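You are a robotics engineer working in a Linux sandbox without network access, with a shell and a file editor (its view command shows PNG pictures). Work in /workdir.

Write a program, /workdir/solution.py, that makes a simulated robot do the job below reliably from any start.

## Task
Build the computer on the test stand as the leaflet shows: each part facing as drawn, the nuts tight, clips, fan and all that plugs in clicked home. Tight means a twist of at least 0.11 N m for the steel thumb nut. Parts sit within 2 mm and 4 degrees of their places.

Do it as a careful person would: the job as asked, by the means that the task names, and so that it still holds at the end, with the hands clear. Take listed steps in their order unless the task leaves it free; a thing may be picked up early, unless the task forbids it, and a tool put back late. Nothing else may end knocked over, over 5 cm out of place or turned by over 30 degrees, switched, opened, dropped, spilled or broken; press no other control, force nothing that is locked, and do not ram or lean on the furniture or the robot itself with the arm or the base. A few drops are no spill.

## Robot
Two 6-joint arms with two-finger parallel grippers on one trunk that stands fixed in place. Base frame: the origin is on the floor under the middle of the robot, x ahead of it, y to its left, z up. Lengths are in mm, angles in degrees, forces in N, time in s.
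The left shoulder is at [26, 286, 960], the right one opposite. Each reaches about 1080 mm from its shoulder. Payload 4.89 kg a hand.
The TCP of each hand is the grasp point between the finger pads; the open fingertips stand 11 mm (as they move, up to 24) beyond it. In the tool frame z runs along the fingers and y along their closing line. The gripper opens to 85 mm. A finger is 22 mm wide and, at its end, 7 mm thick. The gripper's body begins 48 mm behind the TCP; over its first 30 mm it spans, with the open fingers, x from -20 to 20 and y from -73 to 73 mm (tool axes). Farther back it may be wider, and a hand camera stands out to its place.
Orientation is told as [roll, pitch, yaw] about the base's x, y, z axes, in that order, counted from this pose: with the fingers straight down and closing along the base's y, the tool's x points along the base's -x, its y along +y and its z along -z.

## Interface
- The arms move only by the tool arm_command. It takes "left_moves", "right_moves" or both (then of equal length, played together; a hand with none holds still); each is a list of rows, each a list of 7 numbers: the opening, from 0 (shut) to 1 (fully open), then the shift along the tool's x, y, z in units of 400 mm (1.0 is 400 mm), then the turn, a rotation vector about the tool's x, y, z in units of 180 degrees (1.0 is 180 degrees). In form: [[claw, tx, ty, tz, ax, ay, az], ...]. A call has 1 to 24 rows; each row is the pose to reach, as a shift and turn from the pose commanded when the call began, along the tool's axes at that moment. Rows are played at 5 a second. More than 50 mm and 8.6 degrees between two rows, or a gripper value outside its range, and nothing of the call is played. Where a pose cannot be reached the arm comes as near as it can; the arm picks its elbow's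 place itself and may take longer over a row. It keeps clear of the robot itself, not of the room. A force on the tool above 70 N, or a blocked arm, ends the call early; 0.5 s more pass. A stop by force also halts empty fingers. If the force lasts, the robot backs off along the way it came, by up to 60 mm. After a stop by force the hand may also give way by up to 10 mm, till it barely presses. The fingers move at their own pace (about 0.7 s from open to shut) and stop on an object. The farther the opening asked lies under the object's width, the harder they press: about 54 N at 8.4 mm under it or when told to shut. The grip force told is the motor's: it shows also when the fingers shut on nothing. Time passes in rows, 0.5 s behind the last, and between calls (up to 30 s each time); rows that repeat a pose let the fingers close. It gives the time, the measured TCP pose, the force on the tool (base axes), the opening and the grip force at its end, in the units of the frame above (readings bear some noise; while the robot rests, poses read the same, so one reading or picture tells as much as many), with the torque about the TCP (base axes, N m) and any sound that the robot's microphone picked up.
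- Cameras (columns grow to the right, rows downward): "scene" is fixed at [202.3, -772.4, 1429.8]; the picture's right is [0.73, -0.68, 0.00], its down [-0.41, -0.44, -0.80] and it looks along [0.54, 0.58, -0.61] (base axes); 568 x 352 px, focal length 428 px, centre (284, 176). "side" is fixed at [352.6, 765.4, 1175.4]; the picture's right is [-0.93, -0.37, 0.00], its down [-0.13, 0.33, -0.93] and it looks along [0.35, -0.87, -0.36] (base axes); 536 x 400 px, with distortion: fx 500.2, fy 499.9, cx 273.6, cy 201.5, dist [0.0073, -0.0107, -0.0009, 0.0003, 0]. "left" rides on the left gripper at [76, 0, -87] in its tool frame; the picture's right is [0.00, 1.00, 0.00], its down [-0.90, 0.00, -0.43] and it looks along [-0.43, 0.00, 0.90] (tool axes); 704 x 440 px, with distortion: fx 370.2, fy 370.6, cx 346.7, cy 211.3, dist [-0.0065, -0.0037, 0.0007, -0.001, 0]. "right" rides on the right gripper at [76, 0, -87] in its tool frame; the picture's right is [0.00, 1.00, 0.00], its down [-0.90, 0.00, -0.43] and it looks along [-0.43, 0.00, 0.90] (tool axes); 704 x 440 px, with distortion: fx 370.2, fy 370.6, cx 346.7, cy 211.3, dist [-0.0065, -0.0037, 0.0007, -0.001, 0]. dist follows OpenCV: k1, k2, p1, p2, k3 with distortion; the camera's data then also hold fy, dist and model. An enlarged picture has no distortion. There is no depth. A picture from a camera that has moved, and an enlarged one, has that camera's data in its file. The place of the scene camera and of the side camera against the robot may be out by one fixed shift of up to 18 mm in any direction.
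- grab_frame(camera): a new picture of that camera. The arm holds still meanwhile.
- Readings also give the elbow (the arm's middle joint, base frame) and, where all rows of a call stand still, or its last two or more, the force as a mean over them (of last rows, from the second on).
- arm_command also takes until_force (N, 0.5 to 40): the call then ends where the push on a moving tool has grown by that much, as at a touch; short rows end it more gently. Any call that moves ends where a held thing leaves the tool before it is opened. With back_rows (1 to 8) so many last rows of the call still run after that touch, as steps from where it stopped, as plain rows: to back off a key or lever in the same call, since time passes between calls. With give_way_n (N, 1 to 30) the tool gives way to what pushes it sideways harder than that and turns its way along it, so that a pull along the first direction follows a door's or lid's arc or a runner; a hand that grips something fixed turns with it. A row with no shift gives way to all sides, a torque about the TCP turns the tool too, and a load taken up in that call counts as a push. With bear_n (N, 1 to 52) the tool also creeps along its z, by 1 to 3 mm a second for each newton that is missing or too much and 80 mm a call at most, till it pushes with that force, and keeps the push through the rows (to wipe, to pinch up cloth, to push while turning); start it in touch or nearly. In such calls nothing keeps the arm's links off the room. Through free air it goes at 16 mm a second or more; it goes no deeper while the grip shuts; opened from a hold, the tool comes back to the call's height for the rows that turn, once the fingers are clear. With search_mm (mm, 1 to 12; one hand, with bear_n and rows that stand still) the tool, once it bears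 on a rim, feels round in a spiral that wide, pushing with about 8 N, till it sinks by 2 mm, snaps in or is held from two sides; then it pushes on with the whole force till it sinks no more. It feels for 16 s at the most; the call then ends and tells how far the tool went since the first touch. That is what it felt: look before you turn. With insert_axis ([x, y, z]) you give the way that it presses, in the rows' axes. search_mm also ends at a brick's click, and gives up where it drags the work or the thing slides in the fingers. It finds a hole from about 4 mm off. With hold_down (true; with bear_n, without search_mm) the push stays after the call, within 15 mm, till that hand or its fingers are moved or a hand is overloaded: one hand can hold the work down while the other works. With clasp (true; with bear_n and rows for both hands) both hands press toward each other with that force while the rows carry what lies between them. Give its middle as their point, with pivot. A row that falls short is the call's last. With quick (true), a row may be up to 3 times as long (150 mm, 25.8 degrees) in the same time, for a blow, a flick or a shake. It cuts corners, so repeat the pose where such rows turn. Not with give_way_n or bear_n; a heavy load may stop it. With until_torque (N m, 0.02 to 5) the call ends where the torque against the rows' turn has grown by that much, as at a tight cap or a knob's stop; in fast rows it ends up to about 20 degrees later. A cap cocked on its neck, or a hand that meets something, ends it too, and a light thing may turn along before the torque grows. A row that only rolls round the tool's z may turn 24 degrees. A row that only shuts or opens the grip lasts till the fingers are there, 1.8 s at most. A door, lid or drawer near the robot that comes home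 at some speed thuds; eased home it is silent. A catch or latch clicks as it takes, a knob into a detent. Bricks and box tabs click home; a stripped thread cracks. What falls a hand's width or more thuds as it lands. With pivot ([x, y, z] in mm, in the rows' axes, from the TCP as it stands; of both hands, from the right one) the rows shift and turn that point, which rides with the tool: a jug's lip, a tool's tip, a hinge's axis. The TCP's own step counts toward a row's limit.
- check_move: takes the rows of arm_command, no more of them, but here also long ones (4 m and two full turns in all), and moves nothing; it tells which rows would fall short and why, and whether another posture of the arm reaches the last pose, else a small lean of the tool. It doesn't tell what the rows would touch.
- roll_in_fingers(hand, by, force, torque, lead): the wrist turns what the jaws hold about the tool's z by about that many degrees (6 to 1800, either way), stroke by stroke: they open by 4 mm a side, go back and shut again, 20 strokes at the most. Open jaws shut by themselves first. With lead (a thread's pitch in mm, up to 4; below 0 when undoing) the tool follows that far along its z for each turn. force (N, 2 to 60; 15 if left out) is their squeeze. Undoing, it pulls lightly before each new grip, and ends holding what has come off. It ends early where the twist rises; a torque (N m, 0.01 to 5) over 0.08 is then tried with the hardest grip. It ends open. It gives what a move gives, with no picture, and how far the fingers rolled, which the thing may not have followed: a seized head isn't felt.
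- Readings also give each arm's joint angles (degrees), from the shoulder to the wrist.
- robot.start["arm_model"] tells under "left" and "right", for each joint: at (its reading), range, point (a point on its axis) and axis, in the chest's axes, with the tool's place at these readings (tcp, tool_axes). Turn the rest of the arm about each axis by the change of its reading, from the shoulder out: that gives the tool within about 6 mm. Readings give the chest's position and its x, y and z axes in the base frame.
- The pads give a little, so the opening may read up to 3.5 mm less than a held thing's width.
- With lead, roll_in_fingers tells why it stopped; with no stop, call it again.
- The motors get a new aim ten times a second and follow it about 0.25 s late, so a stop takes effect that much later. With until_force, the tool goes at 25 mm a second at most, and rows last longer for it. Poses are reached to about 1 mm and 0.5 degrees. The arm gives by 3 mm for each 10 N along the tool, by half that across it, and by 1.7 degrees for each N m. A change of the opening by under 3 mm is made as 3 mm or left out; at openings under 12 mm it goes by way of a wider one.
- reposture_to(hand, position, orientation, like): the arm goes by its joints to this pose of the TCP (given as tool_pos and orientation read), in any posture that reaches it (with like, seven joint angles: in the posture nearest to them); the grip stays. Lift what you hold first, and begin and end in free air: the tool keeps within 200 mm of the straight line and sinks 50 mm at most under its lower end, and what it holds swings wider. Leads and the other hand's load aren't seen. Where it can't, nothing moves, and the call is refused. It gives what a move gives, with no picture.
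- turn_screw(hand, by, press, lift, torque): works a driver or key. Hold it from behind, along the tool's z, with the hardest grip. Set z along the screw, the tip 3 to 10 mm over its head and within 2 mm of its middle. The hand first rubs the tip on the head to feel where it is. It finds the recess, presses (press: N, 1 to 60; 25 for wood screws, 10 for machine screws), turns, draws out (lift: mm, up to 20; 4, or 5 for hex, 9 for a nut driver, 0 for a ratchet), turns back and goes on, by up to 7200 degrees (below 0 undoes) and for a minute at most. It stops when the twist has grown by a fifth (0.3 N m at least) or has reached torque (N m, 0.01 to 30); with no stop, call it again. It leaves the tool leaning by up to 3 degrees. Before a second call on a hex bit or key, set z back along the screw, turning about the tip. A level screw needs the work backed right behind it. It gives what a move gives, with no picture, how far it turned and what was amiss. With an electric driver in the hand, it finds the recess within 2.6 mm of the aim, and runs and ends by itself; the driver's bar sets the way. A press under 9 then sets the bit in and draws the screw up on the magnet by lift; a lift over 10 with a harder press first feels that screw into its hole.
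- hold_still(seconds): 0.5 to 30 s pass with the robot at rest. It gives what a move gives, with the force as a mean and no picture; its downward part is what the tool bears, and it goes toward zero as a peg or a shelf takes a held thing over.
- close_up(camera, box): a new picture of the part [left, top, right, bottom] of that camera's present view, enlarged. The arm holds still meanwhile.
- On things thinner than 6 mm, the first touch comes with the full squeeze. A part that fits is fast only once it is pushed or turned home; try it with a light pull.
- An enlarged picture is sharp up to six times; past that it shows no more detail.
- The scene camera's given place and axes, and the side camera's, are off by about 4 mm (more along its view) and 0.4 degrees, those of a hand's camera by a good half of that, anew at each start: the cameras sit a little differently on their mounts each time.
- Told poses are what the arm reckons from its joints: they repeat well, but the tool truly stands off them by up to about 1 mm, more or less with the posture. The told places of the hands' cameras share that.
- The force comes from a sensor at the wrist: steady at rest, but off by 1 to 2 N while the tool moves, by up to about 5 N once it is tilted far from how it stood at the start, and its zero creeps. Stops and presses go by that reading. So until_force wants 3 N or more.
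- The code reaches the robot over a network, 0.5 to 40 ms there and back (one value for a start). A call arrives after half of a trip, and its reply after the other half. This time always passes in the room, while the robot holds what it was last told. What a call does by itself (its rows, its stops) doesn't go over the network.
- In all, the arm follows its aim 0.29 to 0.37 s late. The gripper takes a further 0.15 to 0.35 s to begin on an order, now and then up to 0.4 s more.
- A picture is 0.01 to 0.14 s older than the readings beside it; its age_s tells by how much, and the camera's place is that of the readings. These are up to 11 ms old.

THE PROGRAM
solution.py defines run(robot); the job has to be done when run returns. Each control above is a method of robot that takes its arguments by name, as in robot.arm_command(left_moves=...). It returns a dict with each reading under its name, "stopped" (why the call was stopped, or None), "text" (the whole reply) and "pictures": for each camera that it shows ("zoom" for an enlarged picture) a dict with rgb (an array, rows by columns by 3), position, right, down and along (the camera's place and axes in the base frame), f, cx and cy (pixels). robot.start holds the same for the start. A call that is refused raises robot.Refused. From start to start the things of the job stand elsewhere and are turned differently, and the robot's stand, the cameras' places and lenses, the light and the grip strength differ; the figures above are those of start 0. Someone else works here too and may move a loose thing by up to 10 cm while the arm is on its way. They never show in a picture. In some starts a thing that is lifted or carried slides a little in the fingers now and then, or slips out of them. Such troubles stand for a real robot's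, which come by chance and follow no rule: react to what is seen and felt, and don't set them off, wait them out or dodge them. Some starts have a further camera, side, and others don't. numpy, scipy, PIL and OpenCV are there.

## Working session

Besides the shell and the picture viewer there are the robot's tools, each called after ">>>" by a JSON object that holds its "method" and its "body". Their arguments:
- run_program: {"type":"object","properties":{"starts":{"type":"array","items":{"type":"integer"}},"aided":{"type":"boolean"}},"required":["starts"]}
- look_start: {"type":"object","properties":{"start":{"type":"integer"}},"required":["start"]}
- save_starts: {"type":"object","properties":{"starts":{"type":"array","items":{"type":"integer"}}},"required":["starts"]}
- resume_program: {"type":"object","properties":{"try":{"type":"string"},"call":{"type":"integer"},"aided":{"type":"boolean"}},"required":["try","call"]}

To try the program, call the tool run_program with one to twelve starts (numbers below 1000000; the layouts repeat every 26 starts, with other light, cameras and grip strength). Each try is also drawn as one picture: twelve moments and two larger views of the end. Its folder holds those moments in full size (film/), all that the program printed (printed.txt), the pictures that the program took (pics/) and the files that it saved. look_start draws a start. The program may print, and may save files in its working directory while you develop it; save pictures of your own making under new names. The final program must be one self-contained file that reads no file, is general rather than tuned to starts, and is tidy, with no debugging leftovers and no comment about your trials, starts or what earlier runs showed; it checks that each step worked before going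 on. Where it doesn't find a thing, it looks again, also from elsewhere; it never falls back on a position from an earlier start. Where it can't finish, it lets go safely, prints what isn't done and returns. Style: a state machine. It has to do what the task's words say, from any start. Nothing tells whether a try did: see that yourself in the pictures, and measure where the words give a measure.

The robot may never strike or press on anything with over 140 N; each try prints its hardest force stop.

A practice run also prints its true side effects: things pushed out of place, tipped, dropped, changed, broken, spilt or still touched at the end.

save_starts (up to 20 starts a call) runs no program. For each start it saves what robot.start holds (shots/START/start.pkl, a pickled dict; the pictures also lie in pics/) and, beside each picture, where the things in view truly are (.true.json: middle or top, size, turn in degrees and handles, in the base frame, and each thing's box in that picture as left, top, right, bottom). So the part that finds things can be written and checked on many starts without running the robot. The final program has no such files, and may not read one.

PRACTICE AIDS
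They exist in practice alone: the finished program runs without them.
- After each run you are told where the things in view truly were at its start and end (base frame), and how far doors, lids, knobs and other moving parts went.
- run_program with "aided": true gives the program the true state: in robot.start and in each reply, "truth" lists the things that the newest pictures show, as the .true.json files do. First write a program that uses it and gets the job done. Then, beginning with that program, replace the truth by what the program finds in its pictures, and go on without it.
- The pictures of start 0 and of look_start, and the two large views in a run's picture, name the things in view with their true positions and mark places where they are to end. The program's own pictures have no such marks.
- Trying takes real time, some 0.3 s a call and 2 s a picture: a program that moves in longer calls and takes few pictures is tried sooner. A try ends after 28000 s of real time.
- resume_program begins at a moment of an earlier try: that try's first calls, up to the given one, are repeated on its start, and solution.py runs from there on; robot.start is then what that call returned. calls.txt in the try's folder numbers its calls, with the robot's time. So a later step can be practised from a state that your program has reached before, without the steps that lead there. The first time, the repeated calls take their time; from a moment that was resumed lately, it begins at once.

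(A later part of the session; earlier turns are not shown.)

```bash
cd /workdir && cat src/g_arm.py src/h_travel.py src/i_calib.py
```

```text
# ----------------------------------------------------------------------------
# One arm with its hand and camera.
# ----------------------------------------------------------------------------

FULL_OPENING = 85.0
JOINT_MARGIN = 3.0


class Trouble(Exception):
    """A step did not work; the state machine looks again and tries anew."""


def camera_pose(picture):
    axes = np.column_stack([picture["right"], picture["down"], picture["along"]])
    return pose(picture["position"], Rotation.from_matrix(axes).as_matrix())


class Arm:
    """Keeps the commanded pose (aim), the last readings, the camera's calibration and what the hand holds."""

    def __init__(self, robot, name):
        start = robot.start
        self.robot, self.name = robot, name
        self.kinematics = Kinematics(start["arm_model"][name],
                                     pose(start["chest position"], np.array(start["chest axes"]).T))
        self._read(start)
        self.aim, self.asked = self.pose, min(self.opening, FULL_OPENING)
        picture = start["pictures"][name]
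        self.told_mount = inverse(self.pose) @ camera_pose(picture)
        self.mount = self.told_mount
        self.focal, self.centre = picture["f"], vec(picture["cx"], picture["cy"])
        self.size = vec(*picture["rgb"].shape[1::-1])
        self.gain = np.ones(3, np.float32)
        self.held, self.hold = None, None

    def _read(self, reply):
        angles = Rotation.from_euler("xyz", reply[self.name + "_orientation"], degrees=True)
        self.pose = pose(reply[self.name + "_tool_pos"], angles.as_matrix() @ FINGERS_DOWN)
        self.force = vec(*reply[self.name + "_ft_force"])
        self.torque = vec(*reply[self.name + "_torque"])
        self.opening = reply[self.name + "_opening"]
        self.grip_force = reply[self.name + "_grip_force"]
        self.text = reply.get("text", "")

    def posture(self, tool, margin=JOINT_MARGIN):
        """Joint angles for a tool pose, or None where it is not reached with the margin."""
        q = self.kinematics.solve(tool)
        return q if self.kinematics.margin(q) >= margin else None

    def boxes(self, postures, opening=None, load=None):
        """Boxes round arm, hand and a load (shape, pose in the tool), tagged by posture."""
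        opening = self.opening if opening is None else opening
        tools = np.array([self.kinematics.forward(q) for q in postures])
        groups = [link_boxes(self.kinematics, postures), Boxes.at(finger_spans(opening) + body_spans(opening), tools)]
        if load is not None:
            groups.append(Boxes.at(load[0].hull, tools @ load[1]))
        return Boxes.joined(groups)

    @property
    def load(self):
        return None if self.held is None else (self.held.shape, self.hold)

    def play(self, poses, opening=None, **options):
        """Go through poses, one a row.  Gives the reason if the move was stopped."""
        if opening is not None:
            self.asked = float(np.clip(opening, 0, FULL_OPENING))
        for first in range(0, len(poses), 24):
            steps = [inverse(self.aim) @ p for p in poses[first:first + 24]]
            rows = [[self.asked / FULL_OPENING, *(s[:3, 3] / 400).tolist(), *(rot_vector(s) / 180).tolist()] for s in steps]
            reply = self.robot.arm_command(**{self.name + "_moves": rows}, **options)
            self._read(reply)
            self.aim = self.pose if reply["stopped"] else self.aim @ pose(steps[-1][:3, 3], rot_from_vector(rot_vector(steps[-1])))
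            if reply["stopped"]:
                return reply["stopped"]
        return None

    def line(self, goal, step=20.0, turn_step=6.0, rest=0, opening=None, **options):
        return self.play(line_of_poses(self.aim, goal, step, turn_step) + [goal] * rest, opening, **options)

    def rest(self, rows=2, opening=None):
        return self.play([self.aim] * rows, opening)

    def settle(self, goal, tolerance=0.2):
        """Nudge the aim until the measured pose is the goal."""
        for _ in range(5):
            shift, turn = distance(self.pose, goal)
            if shift <= tolerance and turn <= tolerance:
                break
            self.line(self.aim @ inverse(self.pose) @ goal, rest=2)

    def look(self, point=None, half=None):
        """An undistorted picture: the whole view, or enlarged to about half (mm) above and below a point."""
        low, high = vec(0, 0), self.size
        if point is not None:
            local = apply(inverse(self.pose @ self.mount), point)
            middle = self.centre + self.focal * local[:2] / max(local[2], 30.0)
            extent = self.size * float(np.clip(2 * self.focal * half / max(local[2], 30.0) / self.size[1], 1 / 6, 1))
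            low = np.clip(middle - extent / 2, 0, self.size - extent)
            high = low + extent
        corners = [int(round(v)) for v in (*low, *high)]
        picture = self.robot.close_up(camera=self.name, box=corners)["pictures"]["zoom"]
        self.pose = camera_pose(picture) @ inverse(self.told_mount)
        view = View(picture["rgb"], picture["f"], (picture["cx"], picture["cy"]), self.pose @ self.mount, self.gain)
        view.tool, view.arm = self.pose, self
        view.blockers = [(pad_shape(self.opening), self.pose), (finger_shape(self.opening), self.pose)]
        return view


# ----------------------------------------------------------------------------
# Travel through free air.
# ----------------------------------------------------------------------------

TRAVEL_GAP = 12.0


def postures_between(kinematics, stops):
    """Postures from the first stop through the others, so close together that each is one row."""
    path = [stops[0]]
    for a, b in zip(stops, stops[1:]):
        count = max(1, math.ceil(np.abs(b - a).max() / 8))
        while True:
            piece = [a + (b - a) * k / count for k in range(count + 1)]
            tools = [kinematics.forward(q) for q in piece]
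            excess = max(max(shift / 40, turn / 8) for shift, turn in map(distance, tools, tools[1:]))
            if excess <= 1:
                break
            count = math.ceil(count * excess)
        path += piece[1:]
    return path


def raised(arm, tool, height):
    """The posture for a tool pose lifted by height, drawn back toward the shoulder as far as reach demands."""
    back = unit((arm.kinematics.base - tool[:3, 3]) * (1, 1, 0))
    for pull in (0, 30, 70, 130):
        q = arm.posture(shifted(tool, EZ * height + back * pull), 1.0)
        if q is not None:
            return q
    return None


def find_route(arm, start, goal, obstacles, opening, load):
    """The lowest clear route between two tool poses as a list of postures, or None."""
    ends = [arm.kinematics.solve(start), arm.posture(goal, 1.0)]
    if ends[0] is None or ends[1] is None:
        return None
    at_ends = arm.boxes(ends, opening, load).gaps(obstacles, TRAVEL_GAP)
    if at_ends[1] < 0.5:
        return None
    top = max(start[2, 3], goal[2, 3])
    home = vec(ends[0][0] / 2 + ends[1][0] / 2, -5, 100, 95, 90, ends[0][5] / 2 + ends[1][5] / 2)
    for height in (None, 0, 25, 55, 100, 170, 260, 261):
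        stops = [] if height is None else [raised(arm, t, top + height - t[2, 3]) for t in (start, goal)]
        if any(q is None for q in stops):
            continue
        path = postures_between(arm.kinematics, ends[:1] + stops[:1] + [home] * (height == 261) + stops[1:] + ends[1:])
        fine = [(a + b) / 2 for a, b in zip(path, path[1:])] + path
        places = np.array([arm.kinematics.forward(q)[:3, 3] for q in fine])
        needed = [gap - 1 + 0.15 * np.linalg.norm(places - t[:3, 3], axis=1) for gap, t in zip(at_ends, (start, goal))]
        if np.all(arm.boxes(fine, opening, load).gaps(obstacles, TRAVEL_GAP) >= np.minimum(np.minimum(*needed), TRAVEL_GAP)):
            return path
    return None


def viewpoints(arm, point, tilt, azimuth, range_mm):
    """Tool poses whose camera sees a point from a direction, the one nearest to the present posture first."""
    along = -(EZ * math.cos(math.radians(tilt)) + direction(azimuth) * math.sin(math.radians(tilt)))
    now = arm.kinematics.solve(arm.aim)
    found = []
    for roll in range(0, 360, 20):
        camera = pose(point - along * range_mm, frame_zy(along, direction(roll) + 1e-3 * EZ) @ rot(EX, -7))
        tool = camera @ inverse(arm.mount)
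        q = arm.posture(tool)
        if q is not None:
            found.append((0.3 * np.abs(q - now).max() + abs(q[4] - 90) + 0.2 * abs(q[5]) + angle_between(tool[:3, 2], -EZ), tool))
    return [tool for _, tool in sorted(found, key=lambda item: item[0])]


# ----------------------------------------------------------------------------
# Calibrating a hand's camera.
# ----------------------------------------------------------------------------

def calibrate(arm, pad_views, stand_views, stand, reaches):
    """Find the camera's true mount from pictures of the own finger pads and of the stand.  Gives the stand's pose."""
    shape = stand_shape()
    loose = np.r_[[4.0] * 3, [0.5] * 3, [20.0] * 3, 0.5, 0.5, 5.0]
    for reach in reaches:
        terms = []
        for view in pad_views + stand_views:
            view.camera = view.tool @ arm.mount
            if view in stand_views:
                samples = EdgeSamples(shape, stand, view, reach)
            else:
                bare = View(view.rgb, view.focal, view.centre, view.camera, view.gain)
                samples = EdgeSamples(*view.blockers[0], bare, reach / 2, view.blockers[1:])
            if samples.count > 3:
                of_camera = -samples.jacobian(view.position) @ np.kron(np.eye(2), view.camera[:3, :3])
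                terms.append((samples, np.hstack([of_camera, samples.jacobian(stand[:3, 3]) * (view in stand_views)])))
        so_far = inverse(arm.told_mount) @ arm.mount
        lean = rot_vector(rot_between(EZ, stand[:3, 2]))
        bias = -np.r_[so_far[:3, 3], rot_vector(so_far), 0, 0, 0, lean] / loose ** 2
        change, _ = anneal(terms, np.diag(loose ** -2.0), bias, 0.6 * reach)
        arm.mount = arm.mount @ pose(change[:3], rot_from_vector(change[3:6]))
        stand = moved(stand, change[6:], stand[:3, 3])
    for view in pad_views + stand_views:
        view.camera = view.tool @ arm.mount
    return stand
```

```bash
cd /workdir; cat exp/dev.py exp/base.py exp/survey.py
```

```text
import pickle,time,zlib,re,sys,traceback
import warnings; warnings.simplefilter('ignore')
np.set_printoptions(suppress=True,linewidth=200,precision=2)
class Rec:
    """records replies; pictures as png"""
    def __init__(s,robot): s.r=robot; s.start=robot.start; s.Refused=robot.Refused; s.n=0; s.log=[]; s.last=None
    def __getattr__(s,name):
        f=getattr(s.r,name)
        def call(**k):
            s.n+=1; rep=f(**k); s.last=rep; return rep
        return call
def eul(T): return np.round(Rotation.from_matrix(T[:3,:3]).as_euler('xyz',degrees=True),2)
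def show(T): return f'{np.round(T[:3,3],2)} {eul(T)}'
def overlay(view,bodies,gamma=0.75):
    im=(255*np.clip((view.rgb*view.gain)[:,:,::-1]/255.,0,1)**gamma).astype(np.uint8)
    for k,(sh,T) in enumerate(bodies):
        s=EdgeSamples(sh,T,view,0.3,[b for j,b in enumerate(bodies) if j!=k],budget=4000)
        if not s.count: continue
        for p,g in zip(s.pixels,s.agreement(1.5)):
            x,y=int(round(p[0])),int(round(p[1]))
            if 0<=y<im.shape[0] and 0<=x<im.shape[1]: im[y,x]=(0,255,0) if g>0.25 else (0,0,255)
    return im
_shots=[0]
def shot(tag,view,bodies=()):
    _shots[0]+=1; cv2.imwrite(f'o{_shots[0]:03d}_{tag}.jpg',overlay(view,list(bodies)),[1,92])
S={k:globals()[k+'_shape']() for k in 'board stand nut processor stick cooler clip fan memory power network graphics diagnostic cell beeper'.split()}
class X:
    """experiment helper"""
    def __init__(s,robot,state=None):
        if state is not None:
            robot.start=dict(state['start'],**{k:v for k,v in robot.start.items() if k not in('pictures','truth','arm_model')})
        s.r=Rec(robot); s.arms={n:Arm(s.r,n) for n in('left','right')}; s.L,s.R=s.arms['left'],s.arms['right']; s.d={}
        s.start={k:robot.start[k] for k in robot.start}; s.start['pictures']={h:dict(robot.start['pictures'][h],rgb=robot.start['pictures'][h]['rgb']) for h in('left','right')}
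        s.fixed=[Boxes.at([((600,1300),(-1500,1500),(0,740)),((1190,1400),(-1500,1500),(0,2000)),((985,1200),(-310,90),(740,840)),((1020,1200),(-310,90),(740,1010)),((690,1200),(580,1100),(740,1150))],np.eye(4),0)]
        s.low=Boxes.at([((600,1300),(-1500,1500),(0,800))],np.eye(4),0)
        if state is not None:
            s.d=state['d']; s.r.n=state['n']
            for n,a in s.arms.items(): a.__dict__.update(state[n]); a.aim=pose(a.aim[:3,3],rot_from_vector(rot_vector(a.aim)))
    def save(s,tag):
        st=dict(d=s.d,n=s.r.n,start=s.start)
        for n,a in s.arms.items(): st[n]={k:getattr(a,k) for k in('aim','asked','told_mount','mount','gain')}
        pickle.dump(st,open(f'state_{tag}.pkl','wb')); print('== saved',tag,'call',s.r.n)
    def other(s,a): return s.L if a is s.R else s.R
    def go(s,a,T,op=None,rest=3,must=True):
        if max(distance(a.aim,a.pose)[0]/1.5,distance(a.aim,a.pose)[1])>1: print('resync',distance(a.aim,a.pose)); a.rest(2); a.aim=a.pose
        o=s.other(a); obs=Boxes.joined(s.fixed+[s.low,o.boxes([o.kinematics.solve(o.aim)])])
        p=find_route(a,a.aim,T,obs,a.opening if op is None else max(op,a.opening),None)
        if p is None:
            if must: raise RuntimeError('no route '+show(T))
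            return False
        st=a.play([a.kinematics.forward(q) for q in p[1:]]+[T]*rest,op)
        if st: print('STOP',st)
        return True
    def above(s,a,T,op=None,z=900):
        """to T by way of straight up and down"""
        s.up(a,z)
        while a.posture(shifted(T,EZ*max(0,z-T[2,3]))) is None and z>T[2,3]: z-=10
        s.go(a,shifted(T,EZ*max(0,z-T[2,3])),op,0); return a.line(T,25,rest=3)
    def up(s,a,z):
        while z>a.aim[2,3] and a.posture(shifted(a.aim,EZ*(z-a.aim[2,3]))) is None: z-=10
        if a.aim[2,3]<z: a.line(shifted(a.aim,EZ*(z-a.aim[2,3])),30)
    def home(s,a,az=-10):
        s.up(a,900)
        s.go(a,a.kinematics.forward(vec(az,-20,100,88,90,0)),rest=0)
    def calib(s,B):
        for a in s.arms.values(): s.home(a)
        for a in s.arms.values():
            pads=[];cal=[]
            for op in(70,25):
                a.rest(5,op); pads.append(a.look(apply(a.pose,[0,0,5]),max(22,op*.42)))
            a.rest(3,85); P=B[:3,3]+EZ*10; az=heading(a.kinematics.base-P)
            for tilt,da in((30,-70),(25,0),(30,70)):
                for T in viewpoints(a,P,tilt,az+da,300)[:5]:
                    if s.go(a,T,must=False): cal.append(a.look()); break
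            v=cal[1]; px=v.project(apply(B,[(x,y,6) for x in range(-80,81,10) for y in range(-60,61,10)]))[0].astype(int)
            a.gain[:]=np.array(PLATE)/np.median(v.rgb[px[:,1],px[:,0]],0)
            b=calibrate(a,pads,cal,fit_shape(S['stand'],B,cal,30,finest=4).pose,(8,5,3,2,1.2,.8))
            s.d['B'+a.name]=b; print(a.name,'gain',a.gain,'mount',show(inverse(a.told_mount)@a.mount),'stand',show(b)); s.home(a)
    def truth(s,name,near=None):
        c=[t for t in s.start['truth'] if name in t['name']]
        return c[0] if near is None else min(c,key=lambda t:np.linalg.norm(np.array(t['centre'][:2])-near))
    def locate(s,a,kind,centre,Rs,rng=170,reach=5,views=((25,-50),(25,50)),name=None,yaw0=0):
        sh=S[kind]; centre=np.array(centre,float); V=[]; az=heading(a.kinematics.base-centre)
        s.up(a,880)
        for tilt,da in views:
            for T in viewpoints(a,centre,tilt,az+da,max(rng,260))[:8]:
                if s.go(a,T,85,must=False): V.append(a.look(centre,sh.radius+12)); break
        if name:
            c=[t for t in s.r.last.get('truth',[]) if name in t['name']]
            if c:
                t=min(c,key=lambda t:np.linalg.norm(t['centre']-centre))
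                if np.linalg.norm(t['centre']-centre)>6 and np.linalg.norm(t['centre']-centre)<110:
                    print('MOVED',t); return s.locate(a,kind,t['centre'],[rot(EZ,t['yaw']-yaw0)@R for R in Rs],rng,reach,views)
        F=sorted((fit_shape(sh,pose(centre-R@sh.centre,R),V,reach,budget=250) for R in Rs),key=lambda f:-f.quality)
        print(kind,'located',show(F[0].pose),[round(f.quality,2) for f in F[:4]]); shot(kind,V[0],[(sh,F[0].pose)]); return F[0].pose
    def best(s,a,Ts):
        c=[(abs(q[5])-2*min(a.kinematics.margin(q),15),k) for k,T in enumerate(Ts) if (q:=a.posture(T)) is not None]
        return Ts[min(c)[1]]
    def grasp_pose(s,tip,z,y,w): return pose(np.array(tip,float)-unit(z)*fingertip_reach(w),frame_zy(z,y))
    def pick(s,a,T,w,part,extra=10,grip=0):
        s.above(a,shifted(T,-T[:3,2]*25),min(85,w+extra)); st=a.line(T,8,rest=2,until_force=8)
        if st: print('pick stop',st,a.pose[:3,3]-T[:3,3])
        a.rest(4,grip); print('  grip',a.opening,a.grip_force,'F',a.force,'err',a.pose[:3,3]-T[:3,3])
        return inverse(a.pose)@part
    def snd(s,a):
        return ' | '.join(l for l in a.text.splitlines() if not re.match('t:|left_|right_|chest|left joints|right joints',l))
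    def say(s,a,tag): print(f'  [{s.r.n}]',tag,'pos',a.pose[:3,3],'F',a.force,'T',a.torque,'op',a.opening,a.grip_force,s.snd(a))
def yaws(y,n,R=np.eye(3)): return [rot(EZ,y+360/n*k)@R for k in range(n)]
def state(run,tag): return pickle.load(open(f'/workdir/runs/{run}/state_{tag}.pkl','rb'))

def fit_pair(a,sh,hold,ref,refpose,views,point,radius=75,others=(),reach=2.5):
    p=a.pose@hold
    for r in(reach,0.8):
        g=fit_shape(ref,refpose,views,r,(refpose,stiffness(1.5,0.4)),[(sh,p)]+list(others),(point,radius))
        f=fit_shape(sh,p,views,r,(a.pose@hold,stiffness((1.5,.4,1.5),(1,3,1),a.pose)),[(ref,g.pose)]+list(others)); p=f.pose; refpose=g.pose
    return f,g
def reach_exactly(a,T,way):
    for k in range(3):
        a.line(T,8,rest=3); e=a.pose[:3,3]-T[:3,3]; r=rot_vector(a.pose@inverse(T)); print('    exact',e,r)
        if np.linalg.norm(e-way*(e@way))<0.6 and np.linalg.norm(r)<0.45: break
        a.aim=blend(a.aim,a.pose,0.6)
def near_pick(x,a,kind,name,centre,Rs,grasps,w,extra=10,grip=0,lift=40):
    """grasps: list of tool poses in the part frame"""
    sh=S[kind]
    for k in range(3):
        p=x.locate(a,kind,centre,Rs) if k==0 else p
        C=[g for g in grasps(p) if a.posture(p@g) is not None]; T=x.best(a,[p@g for g in C])
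        x.above(a,shifted(T,EZ*30),min(85,w+extra)); v=a.look(apply(p,sh.centre),sh.radius+12); f=fit_shape(sh,p,[v],2,(p,stiffness(1,1)))
        print('  near',np.round(f.quality,2),change_between(p,f.pose,apply(p,sh.centre)))
        if f.quality>0.3: break
        t=min([t for t in x.r.last['truth'] if name in t['name']] or [None],key=lambda t:t and np.linalg.norm(t['centre']-np.array(centre))); print('MOVED',t)
        if t: centre=t['centre']; p=x.locate(a,kind,centre,[rot(EZ,t['yaw']+k*90) for k in range(4)])
    T=f.pose@inverse(p)@T; st=a.line(T,8,rest=2,until_force=8)
    if st: print('pick stop',st,a.pose[:3,3]-T[:3,3])
    a.rest(4,grip); hold=inverse(a.pose)@f.pose; x.say(a,'grip')
    st=a.line(shifted(T,EZ*8),2,until_force=25); x.say(a,'lifted'); a.line(shifted(T,EZ*lift),15)
    return hold
def hover(x,a,kind,hold,seat,h,others=(),sym=(0,),radius=75):
    sh=S[kind]; b=x.d['board']
    opts=[b@seat@pose(rotation=rot(EZ,y)) for y in sym]; T=x.best(a,[shifted(G,EZ*h)@inverse(hold) for G in opts]); rel=inverse(b)@shifted(T@hold,-EZ*h)
    x.above(a,T,z=T[2,3]+60); P=apply(b@rel,[0,0,h/2+4]); v=a.look(P,max(45,sh.radius*.8))
    f,g=fit_pair(a,sh,hold,S['board'],b,[v],P,radius,[(S[k],b@t) for k,t in x.d.get('in',[])]); shot(kind+'_hover',v,[(sh,f.pose),(S['board'],g.pose)])
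    print('  part',np.round(f.quality,2),show(inverse(hold)@inverse(a.pose)@f.pose),f.spread,'\n  board',np.round(g.quality,2),change_between(b,g.pose,P),g.spread)
    hold=inverse(a.pose)@f.pose; G=g.pose@rel; reach_exactly(a,shifted(G,EZ*h)@inverse(hold),-EZ); return hold,G
def push(x,a,hold,G,forces=(4,10,15),depth=14):
    for F in forces:
        p=apply(inverse(G),(a.pose@hold)[:3,3]); st=a.line(shifted(a.aim,-EZ*(p[2]+depth)),3,until_force=F)
        print(f'  [{x.r.n}] push',F,'at',apply(inverse(G),(a.pose@hold)[:3,3]),'F',a.force,'T',a.torque,x.snd(a)[:200].replace('the force on the tool changed by as much as was asked; the commanded pose now lies on the row\'s line, as far along as the tool got',''))
def check(x,a,kind,G,w):
    a.rest(3,min(85,w+8)); a.line(shifted(a.aim,EZ*25),12,rest=3); v=a.look(apply(G,S[kind].centre),max(45,S[kind].radius*.8)); b=x.d['board']
    f=fit_shape(S[kind],G,[v],3,(G,stiffness((.4,.4,3),(2,2,1))),[(S['board'],b)]); g=fit_shape(S['board'],b,[v],2,(b,stiffness(1.5,.4)),[(S[kind],f.pose)],(G[:3,3],75))
    print('  seated',kind,show(inverse(g.pose)@f.pose),np.round([f.quality,g.quality],2)); shot(kind+'_in',v,[(S[kind],f.pose),(S['board'],g.pose)]); x.d.setdefault('in',[]).append((kind,inverse(g.pose)@f.pose))
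def bear(x,a,hold,G,forces,**k):
    for F in forces:
        t=x.r.last['t']; a.play([a.aim]*5,bear_n=F,**k); print(f'  [{x.r.n}] bear',F,'at',apply(inverse(G),(a.pose@hold)[:3,3]),'F',a.force,'T',a.torque,'dt',round(x.r.last['t']-t,1),x.snd(a)[:200]); a.aim=shifted(a.pose,a.pose[:3,2]*0.3*abs(a.force[2]))
        if 'click' in a.text: break
def unload(a): 
    a.line(shifted(a.aim,EZ*0.3*a.force[2]),8,rest=2); print('   unloaded',a.force); a.aim=a.pose
import pickle,time
def run(robot):
    t0=time.time()
    arms={n:Arm(robot,n) for n in('left','right')}; log=[]
    def rec(a,tag,*k):
        v=a.look(*k); log.append(dict(tag=tag,hand=a.name,jpg=cv2.imencode('.png',v.rgb)[1],f=v.focal,c=v.centre,tool=v.tool,mount=a.told_mount,opening=a.opening))
    d=[t['centre'] for t in robot.start['truth'] if 'memory' in t['name']][0]
    B=pose([661,505,740],rot(EZ,-41)) if d[1]>0 else pose([925,-170,740],rot(EZ,-90)) if d[0]>930 else pose([865,-120,740],rot(EZ,-90))
    Wd=B@inverse(pose([865,-120,740],rot(EZ,-90)))
    fixed=[Boxes.at([((600,1300),(-1500,1500),(0,830)),((1190,1400),(-1500,1500),(0,2000)),((985,1200),(-310,90),(740,840)),((1020,1200),(-310,90),(740,1010)),((690,1200),(580,1100),(740,1150))],Wd,0)]
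    def go(a,T,op=None):
        o=arms['left' if a.name=='right' else 'right']
        obs=Boxes.joined(fixed+[o.boxes([o.kinematics.solve(o.aim)])])
        p=find_route(a,a.aim,T,obs,85,None)
        if p is None: return False
        s=a.play([a.kinematics.forward(q) for q in p[1:]]+[T]*3,op)
        if s: print('STOP',s)
        return True
    def home(a,az): return a.kinematics.forward(vec(az,-20,100,88,90,0))
    for a in arms.values():
        print(a.name,np.round(home(a,0)[:3,3]),go(a,home(a,0)))
    for a in arms.values():
        for az in (-40,-5,30):
            ok=go(a,home(a,az)) ; rec(a,f'high{az}')
            if not ok: print('fail',az)
        go(a,home(a,-10))
    for a in arms.values():
        for op in (85,40,15):
            a.rest(5,op); rec(a,f'pads{op}',apply(a.pose,[0,0,5]),max(22,op*0.42))
        a.rest(4,85)
    todo=[(x,y) for k,y in enumerate((330,180,30,-120,-270,-420,-570)) for x in (690,860,1030)[::1 if k%2 else -1] if not(x>1000 and -300<y<100)]
    for a in arms.values():
        for x,y in list(todo):
            P=apply(Wd,[x,y,740])
            if a.name=='left' and P[1]<-100: continue
            az=heading(a.kinematics.base-P); done=False
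            for tilt in (0,15,30,42):
                for T in viewpoints(a,P,tilt,az,255)[:5]:
                    if go(a,T): rec(a,f's{x}_{y}_{tilt}'); done=True; break
                if done: todo.remove((x,y)); break
        P=B[:3,3]+EZ*10; az=heading(a.kinematics.base-P)
        for tilt,da in ((35,-70),(40,0),(35,70)):
            for T in viewpoints(a,P,tilt,az+da,300)[:5]:
                if go(a,T): rec(a,f'cal{da}'); break
        go(a,home(a,-10))
    print('left over',todo,len(log),time.time()-t0,time.process_time())
    pickle.dump(dict(log=log,truth=robot.start['truth'],B=B),open('survey.pkl','wb'))
```

```bash
cd /workdir && cat tools/lib.py tools/sv.py tools/t_cal.py tools/mont.py tools/build.py tools/ortho.py; cat exp/e1.py exp/e2.py exp/e5.py exp/e6.py exp/e7.py; ls shots | head -40; ls shots/0 shots/0/pics; ls runs | head -80; df -h /workdir; free -m
```

```text
"""loads the sources with fit parameters P(..) live"""
import re,pickle,sys,time
W='/workdir/'
class PVs(list):
    used=set()
    def __getitem__(s,i): s.used.add(i); return list.__getitem__(s,i)
MSRC=open(W+'src/d_models.py').read()
_m=list(re.finditer(r'\bP\((-?[\d.]+)\)',MSRC))
PV=PVs(float(m.group(1)) for m in _m)
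_c=iter(range(9999))
MCODE=compile(re.sub(r'\bP\((-?[\d.]+)\)',lambda m:f'PV[{next(_c)}]',MSRC),'models','exec')
for f in('a_geom','b_kin','c_solid'): exec(compile(open(W+f'src/{f}.py').read(),f,'exec'))
exec(MCODE)
import glob
for f in sorted(glob.glob(W+'src/[e-z]_*.py')): exec(compile(open(f).read(),f,'exec'))
def remodel(): exec(MCODE,globals())
def write_params():
    it=iter(list(PV)); open(W+'src/d_models.py','w').write(re.sub(r'\bP\((-?[\d.]+)\)',lambda m:'P(%.1f)'%next(it),MSRC))
def pline(i): return MSRC.count('\n',0,_m[i].start())+1
_L={}
def load(run):
    if run not in _L: _L[run]=pickle.load(open(W+f'runs/{run}/log.pkl','rb'))
    return _L[run]
def campose(p): return pose(p['position'],Rotation.from_matrix(np.column_stack([p['right'],p['down'],p['along']])).as_matrix())
def mkview(l,gain=(1,1,1)):
    p=l['pic']; v=View(p['rgb'],p['f'],(p['cx'],p['cy']),campose(p),np.float32(gain)*np.ones(3,np.float32)); return v
def overlay(view,bodies,scale=1.0,gamma=0.75):
    im=(255*np.clip((view.rgb*view.gain)[:,:,::-1]/255.,0,1)**gamma).astype(np.uint8)
    im=cv2.resize(im,None,fx=scale,fy=scale,interpolation=cv2.INTER_AREA if scale<1 else cv2.INTER_CUBIC)
    for k,(sh,T) in enumerate(bodies):
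        s=EdgeSamples(sh,T,view,0.3,[b for j,b in enumerate(bodies) if j!=k],budget=4000)
        if not s.count: continue
        a=s.agreement(1.5)
        for p,g in zip((s.pixels+0.5)*scale-0.5,a):
            x,y=int(round(p[0])),int(round(p[1]))
            if 0<=y<im.shape[0] and 0<=x<im.shape[1]: im[y,x]=(0,255,0) if g>0.25 else (0,0,255)
    return im
sys.path.insert(0,W+'tools')
from mont import mont
from lib import *
import glob
def sload(s):
    f=sorted(glob.glob(W+f'runs/*_start{s}/survey.pkl'))[-1]; d=pickle.load(open(f,'rb'))
    for l in d['log']:
        v=View(cv2.imdecode(l['jpg'],1),l['f'],l['c'],l['tool']@l['mount'],np.ones(3,np.float32)); v.tool=l['tool']; v.tag=l['tag']; v.hand=l['hand']; v.opening=l['opening']; v.told=l['mount']
        v.blockers=[(pad_shape(l['opening']),l['tool']),(finger_shape(l['opening']),l['tool'])]; l['view']=v
    d['views']=[l['view'] for l in d['log']]
    return d
if __name__=='__main__':
    d=sload(int(sys.argv[1])); V=[v for v in d['views'] if re.search(sys.argv[2],v.tag)]
    mont([overlay(v,[],float(sys.argv[4])) for v in V],W+'v/a.png',int(sys.argv[3]),1,[v.hand[0]+' '+v.tag for v in V])
from sv import *
class A: pass
for s in map(int,sys.argv[1:]):
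    d=sload(s)
    for h in('left','right'):
        V=[v for v in d['views'] if v.hand==h]; a=A(); a.told_mount=a.mount=V[0].told
        for v in V: v.gain=np.float32([1.12,1.2,1.25])
        pads=[v for v in V if v.tag.startswith('pads')]; cal=[v for v in V if v.tag.startswith('cal')]
        if not cal: print(s,h,'no views'); continue
        t=time.time()
        B=fit_shape(stand_shape(),d['B'],cal,30,finest=4).pose
        B=calibrate(a,pads,cal,B,(8,5,3,2,1.2,0.8))
        m=inverse(a.told_mount)@a.mount
        q=[round(edge_quality(stand_shape(),B,[v],tolerance=0.5)[0],2) for v in cal]
        qp=[round(edge_quality(*v.blockers[0],[View(v.rgb,v.focal,v.centre,v.camera,v.gain)])[0],2) for v in pads]
        print(s,h[0],np.round(m[:3,3],2),np.round(rot_vector(m),2),np.round(B[:3,3],2),np.round(Rotation.from_matrix(B[:3,:3]).as_euler('xyz',degrees=True),2),q,qp,round(time.time()-t,1))
import sys,cv2,numpy as np
def mont(files,out,cols=2,scale=1.0,labels=None):
    ims=[cv2.imread(f) if isinstance(f,str) else f for f in files]
    h=max(i.shape[0] for i in ims); w=max(i.shape[1] for i in ims)
    rows=(len(ims)+cols-1)//cols
    M=np.zeros((rows*h,cols*w,3),np.uint8)
    for k,i in enumerate(ims):
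        i=i.copy()
        lab=labels[k] if labels else (files[k] if isinstance(files[k],str) else str(k))
        cv2.putText(i,lab[-40:],(3,14),0,0.5,(0,255,255),1)
        M[k//cols*h:k//cols*h+i.shape[0],k%cols*w:k%cols*w+i.shape[1]]=i
    if scale!=1: M=cv2.resize(M,None,fx=scale,fy=scale,interpolation=cv2.INTER_AREA if scale<1 else cv2.INTER_CUBIC)
    cv2.imwrite(out,M)
if __name__=='__main__':
    mont(sys.argv[4:],sys.argv[1],int(sys.argv[2]),float(sys.argv[3]))
"""build.py [extra files...]: concatenates src/*.py (+ extras) into solution.py"""
import sys,glob,re
s=''.join(open(f).read() for f in sorted(glob.glob('/workdir/src/*.py')))
s=re.sub(r'\bP\((-?[\d.]+)\)',r'\1',s)
for f in sys.argv[1:]: s+='\n\n'+open(f).read()
compile(s,'solution.py','exec'); open('/workdir/solution.py','w').write(s); print(s.count('\n'),'lines')
import pickle,sys
exec(open('/workdir/src/a_geom.py').read())
def load(run): return pickle.load(open(f'/workdir/runs/{run}/log.pkl','rb'))
def proj(pic,P):
    d=P-pic['position']; z=d@pic['along']
    return pic['cx']+pic['f']*(d@pic['right'])/z, pic['cy']+pic['f']*(d@pic['down'])/z
def ortho(pics,F,plane,level,ur,vr,s,step=10,gamma=0.7):
    """F frame; plane 'xy','xz','yz'"""
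    iu,iv=['xyz'.index(c) for c in plane]; iw=3-iu-iv
    u=np.arange(ur[0],ur[1],1/s); v=np.arange(vr[1],vr[0],-1/s)
    P=np.zeros((len(v),len(u),3)); P[...,iu]=u[None]; P[...,iv]=v[:,None]; P[...,iw]=level
    P=apply(F,P); out=np.zeros(P.shape,np.uint8); best=np.full(P.shape[:2],1e9)
    for pic in pics:
        x,y=proj(pic,P); h,w=pic['rgb'].shape[:2]
        im=cv2.remap(pic['rgb'][:,:,::-1].copy(),x.astype(np.float32),y.astype(np.float32),cv2.INTER_CUBIC)
        d=np.hypot(x-w/2,y-h/2); ok=(x>0)&(x<w-1)&(y>0)&(y<h-1)&(d<best)
        out[ok]=im[ok]; best[ok]=d[ok]
    out=(255*(out/255.)**gamma).astype(np.uint8); o=out.copy()
    for a in np.arange(np.ceil(ur[0]/step)*step,ur[1],step):
        X=int(round((a-ur[0])*s)); cv2.line(o,(X,0),(X,o.shape[0]),(0,255,255),1)
    for a in np.arange(np.ceil(vr[0]/step)*step,vr[1],step):
        Y=int(round((vr[1]-a)*s)); cv2.line(o,(0,Y),(o.shape[1],Y),(0,255,255),1)
    out=cv2.addWeighted(out,0.75,o,0.25,0)
    for a in np.arange(np.ceil(ur[0]/step)*step,ur[1],step): cv2.putText(out,'%d'%a,(int((a-ur[0])*s)-8,o.shape[0]-4),0,0.38,(0,0,255),1)
    for a in np.arange(np.ceil(vr[0]/step)*step,vr[1],step): cv2.putText(out,'%d'%a,(1,int((vr[1]-a)*s)+4),0,0.38,(0,0,255),1)
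    return out
def pack(ims,out,W=1800):
    rows=[[]]
    for i in ims:
        if sum(j.shape[1]+4 for j in rows[-1])+i.shape[1]>W and rows[-1]: rows.append([])
        rows[-1].append(i)
    H=sum(max(j.shape[0] for j in r)+4 for r in rows); M=np.zeros((H,max(sum(j.shape[1]+4 for j in r) for r in rows),3),np.uint8); y=0
    for r in rows:
        x=0
        for j in r: M[y:y+j.shape[0],x:x+j.shape[1]]=j; x+=j.shape[1]+4
        y+=max(j.shape[0] for j in r)+4
    cv2.imwrite(out,M)
def run(robot):
    import os
    print('cwd',os.getcwd(),os.path.exists('/workdir/NOTES.md'),os.cpu_count())
    t=time.process_time(); a=np.random.rand(500,500); [np.sort(a.ravel()) for _ in range(20)]; print('speed',time.process_time()-t)
    x=X(robot); x.calib(pose([865,-120,740],rot(EZ,-90))); x.save('cal')
    a=x.R; B=x.d['Bright']
    # touch the plate
    T=x.grasp_pose(apply(B,[40,-60,12]),-EZ,EY,0); x.above(a,T,0); a.line(shifted(T,-EZ*12),2,until_force=3); x.say(a,'touch'); print('tip z',a.pose[2,3]-fingertip_reach(0),'plate',apply(B,[40,-60,6]))
    print(a.text)
    a.line(T,rest=3)
    for d in([.3,0,0],[.6,0,0],[.9,0,0],[.6,0,0],[.3,0,0],[0,0,0],[0,.3,0],[0,.6,0],[0,.9,0],[0,0,0],[0,0,.3],[0,0,.6],[0,0,.9]):
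        a.line(shifted(T,d),rest=3); print('  step',d,a.pose[:3,3]-T[:3,3],rot_vector(inverse(T)@a.pose))
    # clip off the stand
    c=x.locate(a,'clip',x.truth('clip')['centre'],yaws(101,4,rot(EY,90))); m=apply(c,[0,0,17]); y=cross(c[:3,2],EZ)
    T=x.best(a,[x.grasp_pose(m-EZ*5,-EZ,s*y,13) for s in(1,-1)]); x.pick(a,T,13,c)
    x.above(a,shifted(T,vec(700,-380,746.8)-m)); a.rest(3,25); x.d['clip0']=a.pose@inverse(T)@c; x.home(a); x.save('clear')
    a=x.L; B=x.d['Bleft']; t=x.truth('mainboard')
    b=x.locate(a,'board',t['centre'],[rot(EZ,94)@rot(ax,g) for ax in(EX,EY) for g in(-4,4)],rng=330,reach=8)
    T=x.best(a,[x.grasp_pose(apply(b,[25,-13,3.5]),-b[:3,2],s*b[:3,0],22) for s in(1,-1)])
    hold=x.pick(a,T,22,b,8); x.save('gripboard')
    for h in(3,10,25,70):
        a.line(shifted(T,EZ*h),8,rest=3); x.say(a,f'lift {h}')
    v=a.look(); f=fit_shape(S['board'],a.pose@hold,[v],4); print('in hand',show(inverse(hold)@inverse(a.pose)@f.pose),f.quality,f.spread); shot('held',v,[(S['board'],f.pose)])
    a.hold_=inverse(a.pose)@f.pose; x.d['hold']=a.hold_; x.d['b']=b; x.save('lifted')
    G=B@pose([0,0,20.4]); print('goal posture',a.kinematics.solve(G@inverse(a.hold_)),'now',a.kinematics.solve(a.aim))
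def run(robot):
    x=X(robot,state('020_start0','clear')); a=x.R; B=x.d['Bright']; a.rest(3,85)
    c=x.locate(a,'clip',(859,-119,753),yaws(22,4,rot(EY,90))); m=apply(c,[0,0,17]); y=cross(c[:3,2],EZ)
    T=x.best(a,[x.grasp_pose(m-EZ*5,-EZ,s*y,13) for s in(1,-1)]); x.pick(a,T,13,c)
    x.above(a,shifted(T,vec(700,-380,746.8)-m)); a.rest(3,25); x.d['clip0']=a.pose@inverse(T)@c; x.home(a); x.save('clear')
    a=x.L; B=x.d['Bleft']; t=x.truth('mainboard'); G=B@pose([0,0,20.4])
    b=x.locate(a,'board',t['centre'],[rot(EZ,94)@rot(ax,g) for ax in(EX,EY) for g in(-4,4)],rng=330,reach=8)
    C=[]
    for ax in(EX,-EX,EY,-EY):
        for tilt in range(-35,36,5):
            z=rot(ax,tilt)@-EZ; g=x.grasp_pose(vec(25,-13,3.5+11*abs(math.sin(math.radians(tilt)))),z,ax,22)
            m=min(a.kinematics.margin(a.kinematics.solve(shifted(p@g,EZ*h))) for p in(b,G) for h in(0,50))
            if m>5: C.append((abs(tilt),-m,tuple(ax),g))
    C.sort(key=lambda c:c[:3]); g=C[0][3]; T=b@g
    hold=x.pick(a,T,22,b,8); a.line(shifted(T,EZ*60),15,rest=3)
    v=a.look(); f=fit_shape(S['board'],a.pose@hold,[v],4); print('in hand',show(inverse(hold)@inverse(a.pose)@f.pose),f.quality,f.spread); hold=inverse(a.pose)@f.pose
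    # carry level
    p0=a.pose@hold; p1=shifted(G,EZ*55); mid=pose([700,100,860],rot(EZ,0)); best=None
    for sgn in(1,-1):
        dy=(heading(p1[:3,0])-heading(p0[:3,0]))%360-(360 if sgn<0 else 0); path=[]
        for u in np.linspace(0,1,41)[1:]:
            pos=p0[:3,3]*(1-u)+p1[:3,3]*u+vec(-130,0,40)*math.sin(math.pi*u); R=rot(EZ,dy*u)@p0[:3,:3]
            path.append(pose(pos,blend(pose(pos,R),pose(pos,rot(EZ,dy*(u-1))@p1[:3,:3]),u)[:3,:3])@inverse(hold))
        Q=[a.posture(p,1) for p in path]
        if all(q is not None for q in Q) and np.abs(np.diff(Q,axis=0)).max()<30: best=path
    a.play(best); a.line(shifted(G,EZ*11)@inverse(hold),12,rest=3); x.say(a,'hover'); x.d['hold']=hold; x.save('hoverboard')
    o=x.R; V=[]; P=G[:3,3]
    for az in(-150,-100):
        for T in viewpoints(o,P,55,az,330)[:8]:
            if x.go(o,T,85,must=False): V.append(o.look()); break
    f,gs=fit_pair(a,S['board'],hold,S['stand'],B,V,P,300); print('board',show(f.pose),f.quality,f.spread,'\nstand',show(gs.pose),gs.quality,gs.spread,'\nown',show(a.pose@hold))
    for v in V: shot('obs',v,[(S['board'],f.pose),(S['stand'],gs.pose)])
    rel=inverse(gs.pose)@f.pose; print('rel',show(rel))
    Bl=a.pose@hold@inverse(rel); G=Bl@pose([0,0,20.4]); T=shifted(G,EZ*12)@inverse(hold); reach_exactly(a,T,-EZ); x.say(a,'aligned')
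    a.line(shifted(a.aim,-EZ*16),2,until_force=10); x.say(a,'down'); print('board in stand',show(inverse(Bl)@a.pose@hold))
    a.rest(3,32); a.line(shifted(a.aim,-a.aim[:3,2]*30),10); x.home(a)
    V=[]
    for az in(-170,-100):
        for T in viewpoints(o,P,25,az,280)[:8]:
            if x.go(o,T,85,must=False): V.append(o.look()); break
    gs=fit_shape(S['stand'],gs.pose,V,2,others=[(S['board'],gs.pose@pose([0,0,20.4]))]); f=fit_shape(S['board'],gs.pose@pose([0,0,20.4]),V,4); print('seated',show(inverse(gs.pose)@f.pose),f.quality); shot('seated',V[0],[(S['board'],f.pose),(S['stand'],gs.pose)])
    x.d['board']=f.pose; x.save('seated')
def run(robot):
    x=X(robot,state('022_start0','nut1')); a=x.R; x.d['in']=[('nut',pose([103,-83,0]))]
    def nutg(p): return [x.grasp_pose((0,0,1.5),-EZ,direction(y),16) for y in range(0,360,30)]
    hold=near_pick(x,a,'nut','nut',(632,-62,745),yaws(0,1),nutg,16)
    hold,G=hover(x,a,'nut',hold,pose([-103,-83,0]),12,sym=range(0,360,30))
    push(x,a,hold,G,(4,)); c=G[:3,3]
    def stroke(T,ang,step,grip,**k):
        P=[turned(T,EZ,-t,c) for t in np.linspace(0,ang,math.ceil(ang/step)+1)[1:]]
        a.play([T]*3,grip); t0=a.torque[2]; st=a.play(P+[P[-1]]*2,**k); return st,t0
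    T=a.aim; st,_=stroke(T,90,20,None); x.say(a,'first'); a.rest(3,21)
    T=x.grasp_pose(c+EZ*2.0,-EZ,T[:3,1],16); T=turned(T,EZ,40,c); a.line(T,8,8)
    for k in range(26):
        st,t0=stroke(T,120,20,12.5,until_torque=0.1); print(k,'t',x.r.last['t'],'turn',round(wrap(heading(T[:3,1])-heading(a.pose[:3,1]))),t0,a.torque,a.force,a.opening,a.grip_force,x.snd(a)[:90])
        if st: break
        a.play([a.aim]*3+line_of_poses(a.aim,T,20,20)+[T],21)
        if k%4==0:
            v=a.look(G[:3,3],25); f=fit_shape(S['nut'],G@pose([0,0,3]),[v],4,(G,stiffness((.3,.3,5),(2,2,1)))); print('  nut',apply(inverse(G),f.pose[:3,3]),f.quality)
    a.rest(3,21); a.line(T,8,8); a.rest(4,0); x.save('nut2snug')
    for k in range(1,16):
        ang=[0,2,4,6,9,12,16,20,25,30,40,50,70,90,120,150][k]; a.line(turned(T,EZ,-ang,c),8,5,rest=3); print(ang,round(wrap(heading(T[:3,1])-heading(a.pose[:3,1])),1),a.torque,a.force,x.snd(a))
    a.rest(3,30); x.up(a,850)
    def two(w,z,ax): return lambda p:[x.grasp_pose((0,0,z),-EZ,s*k,w) for s in(1,-1) for k in ax]
    hold=near_pick(x,a,'processor','processor',(699,20,755.5),yaws(1,4),two(37.5,0.8,(EX,EY)),37.5)
    hold,G=hover(x,a,'processor',hold,pose([*PROCESSOR_AT,3]),7); push(x,a,hold,G,(4,10)); check(x,a,'processor',G,37.5); x.save('cpu')
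def run(robot):
    x=X(robot,state('023_start0','cpu')); a=x.R; c=apply(x.d['board'],[-103,-83,0]); c[:2]=781.6,-16.7
    T=x.grasp_pose(c+EZ*2.0,-EZ,direction(160),16); x.above(a,shifted(T,EZ*20),24); a.line(T,8,rest=2)
    def yaw():
        a.look(c,25); return [t['yaw'] for t in x.r.last['truth'] if 'nut' in t['name'] and np.linalg.norm(np.array(t['centre'][:2])-c[:2])<5]
    def stroke(ang,step,grip,**k):
        T=a.aim; P=[turned(T,EZ,-t,c) for t in np.linspace(0,ang,math.ceil(abs(ang)/step)+1)[1:]]
        a.play([T]*3,grip); t0=a.torque[2]; st=a.play(P,**k); print(ang,k,'grip',a.opening,a.grip_force,'turn',round(wrap(heading(T[:3,1])-heading(a.pose[:3,1])),1),t0,a.torque[2],'stop' if st else '',x.snd(a)[60:],'nut yaw',yaw())
    print(yaw())
    for lim in(.3,.45,.6,.8): stroke(30,3,0,until_torque=lim)
    a.rest(3,22); print(yaw())
    for lim in(.08,.14,.2,.3,.45): stroke(-24,2,0,until_torque=lim)
    stroke(-40,4,0)
    for k in range(5): stroke(20,4,12.5)
    for k in range(3): stroke(12,3,9.5)
    for k in range(2): stroke(12,3,0)
    a.rest(3,30); x.up(a,850); x.save('nuttest')
def run(robot):
    x=X(robot,state('023_start0','cpu')); a=x.R
    def two(w,z,ax,at=(0,0)): return lambda p:[x.grasp_pose((*at,z),-EZ,s*k,w) for s in(1,-1) for k in ax]
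    for kind,c,Rs,g,w,seat,h,sym in(('stick',(693,-298,745),yaws(-86,2),two(22,2,(EY,)),22,(*STICK_AT,1),8,(0,)),
            ('cooler',(685,-168,758),yaws(89,1),two(58,14,(EY,)),58,(*PROCESSOR_AT,8.5),21,(0,180)),
            ('fan',(676,-454,747),yaws(30,1),two(50,2,(EX,EY)),50,(*PROCESSOR_AT,40.6),8,(0,90,180,270)),
            ('memory',(890,-453,764),yaws(-90,1),two(6.3,17,(EX,)),6.3,(*MEMORY_AT[0],0),19,(0,)),
            ('cell',(799,-349,763),yaws(-90,1),two(4.4,13,(EY,)),4.4,(*CELL_AT,0),10,(0,))):
      try:
        hold=near_pick(x,a,kind,kind,c,Rs,g,w); hold,G=hover(x,a,kind,hold,pose(seat),h,sym=sym); x.d['hold']=hold; x.d['G']=G; x.save(kind+'hover')
        push(x,a,hold,G,(6,),3); bear(x,a,hold,G,(8,16,25,35,45,52) if kind!='cooler' else (8,)); unload(a)
        st=a.line(shifted(a.aim,EZ*(1.2 if kind!='cooler' else 0)),1,rest=3); x.say(a,'pull'); a.line(shifted(a.aim,-EZ*1.2),1)
        check(x,a,kind,G,w); x.save(kind)
      except Exception as e: traceback.print_exc(); return
0
1
10
11
12
13
14
15
16
17
18
19
2
20
21
22
23
24
25
26
27
3
4
5
52
6
7
8
9
shots/0:
pics
start.pkl

shots/0/pics:
000_left.json
000_left.png
000_left.true.json
000_right.json
000_right.png
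000_right.true.json
000_scene.json
000_scene.png
000_scene.true.json
000_side.json
000_side.png
000_side.true.json
003_start0
004_start0
005_start0
006_start0
006_start3
007_start0
007_start1
007_start2
007_start3
008_start1
009_start21
010_start0
010_start2
011_start0
011_start2
011_start8
012_start0
012_start9
013_start1
013_start10
013_start11
013_start12
013_start13
013_start2
013_start3
013_start4
013_start5
013_start6
013_start7
013_start8
014_start14
014_start15
014_start16
014_start17
014_start18
014_start19
014_start20
014_start21
014_start22
014_start23
014_start24
014_start25
015_start0
016_start0
017_start0
018_start0
019_start0
020_start0
021_start0
022_start0
023_start0
024_start0
025_start0
026_start0
Filesystem      Size  Used Avail Use% Mounted on
/dev/vda        252G  3.1G   79G   4% /
               total        used        free      shared  buff/cache   available
Mem:            3984         247        3826          13          69        3737
Swap:              0           0           0
```

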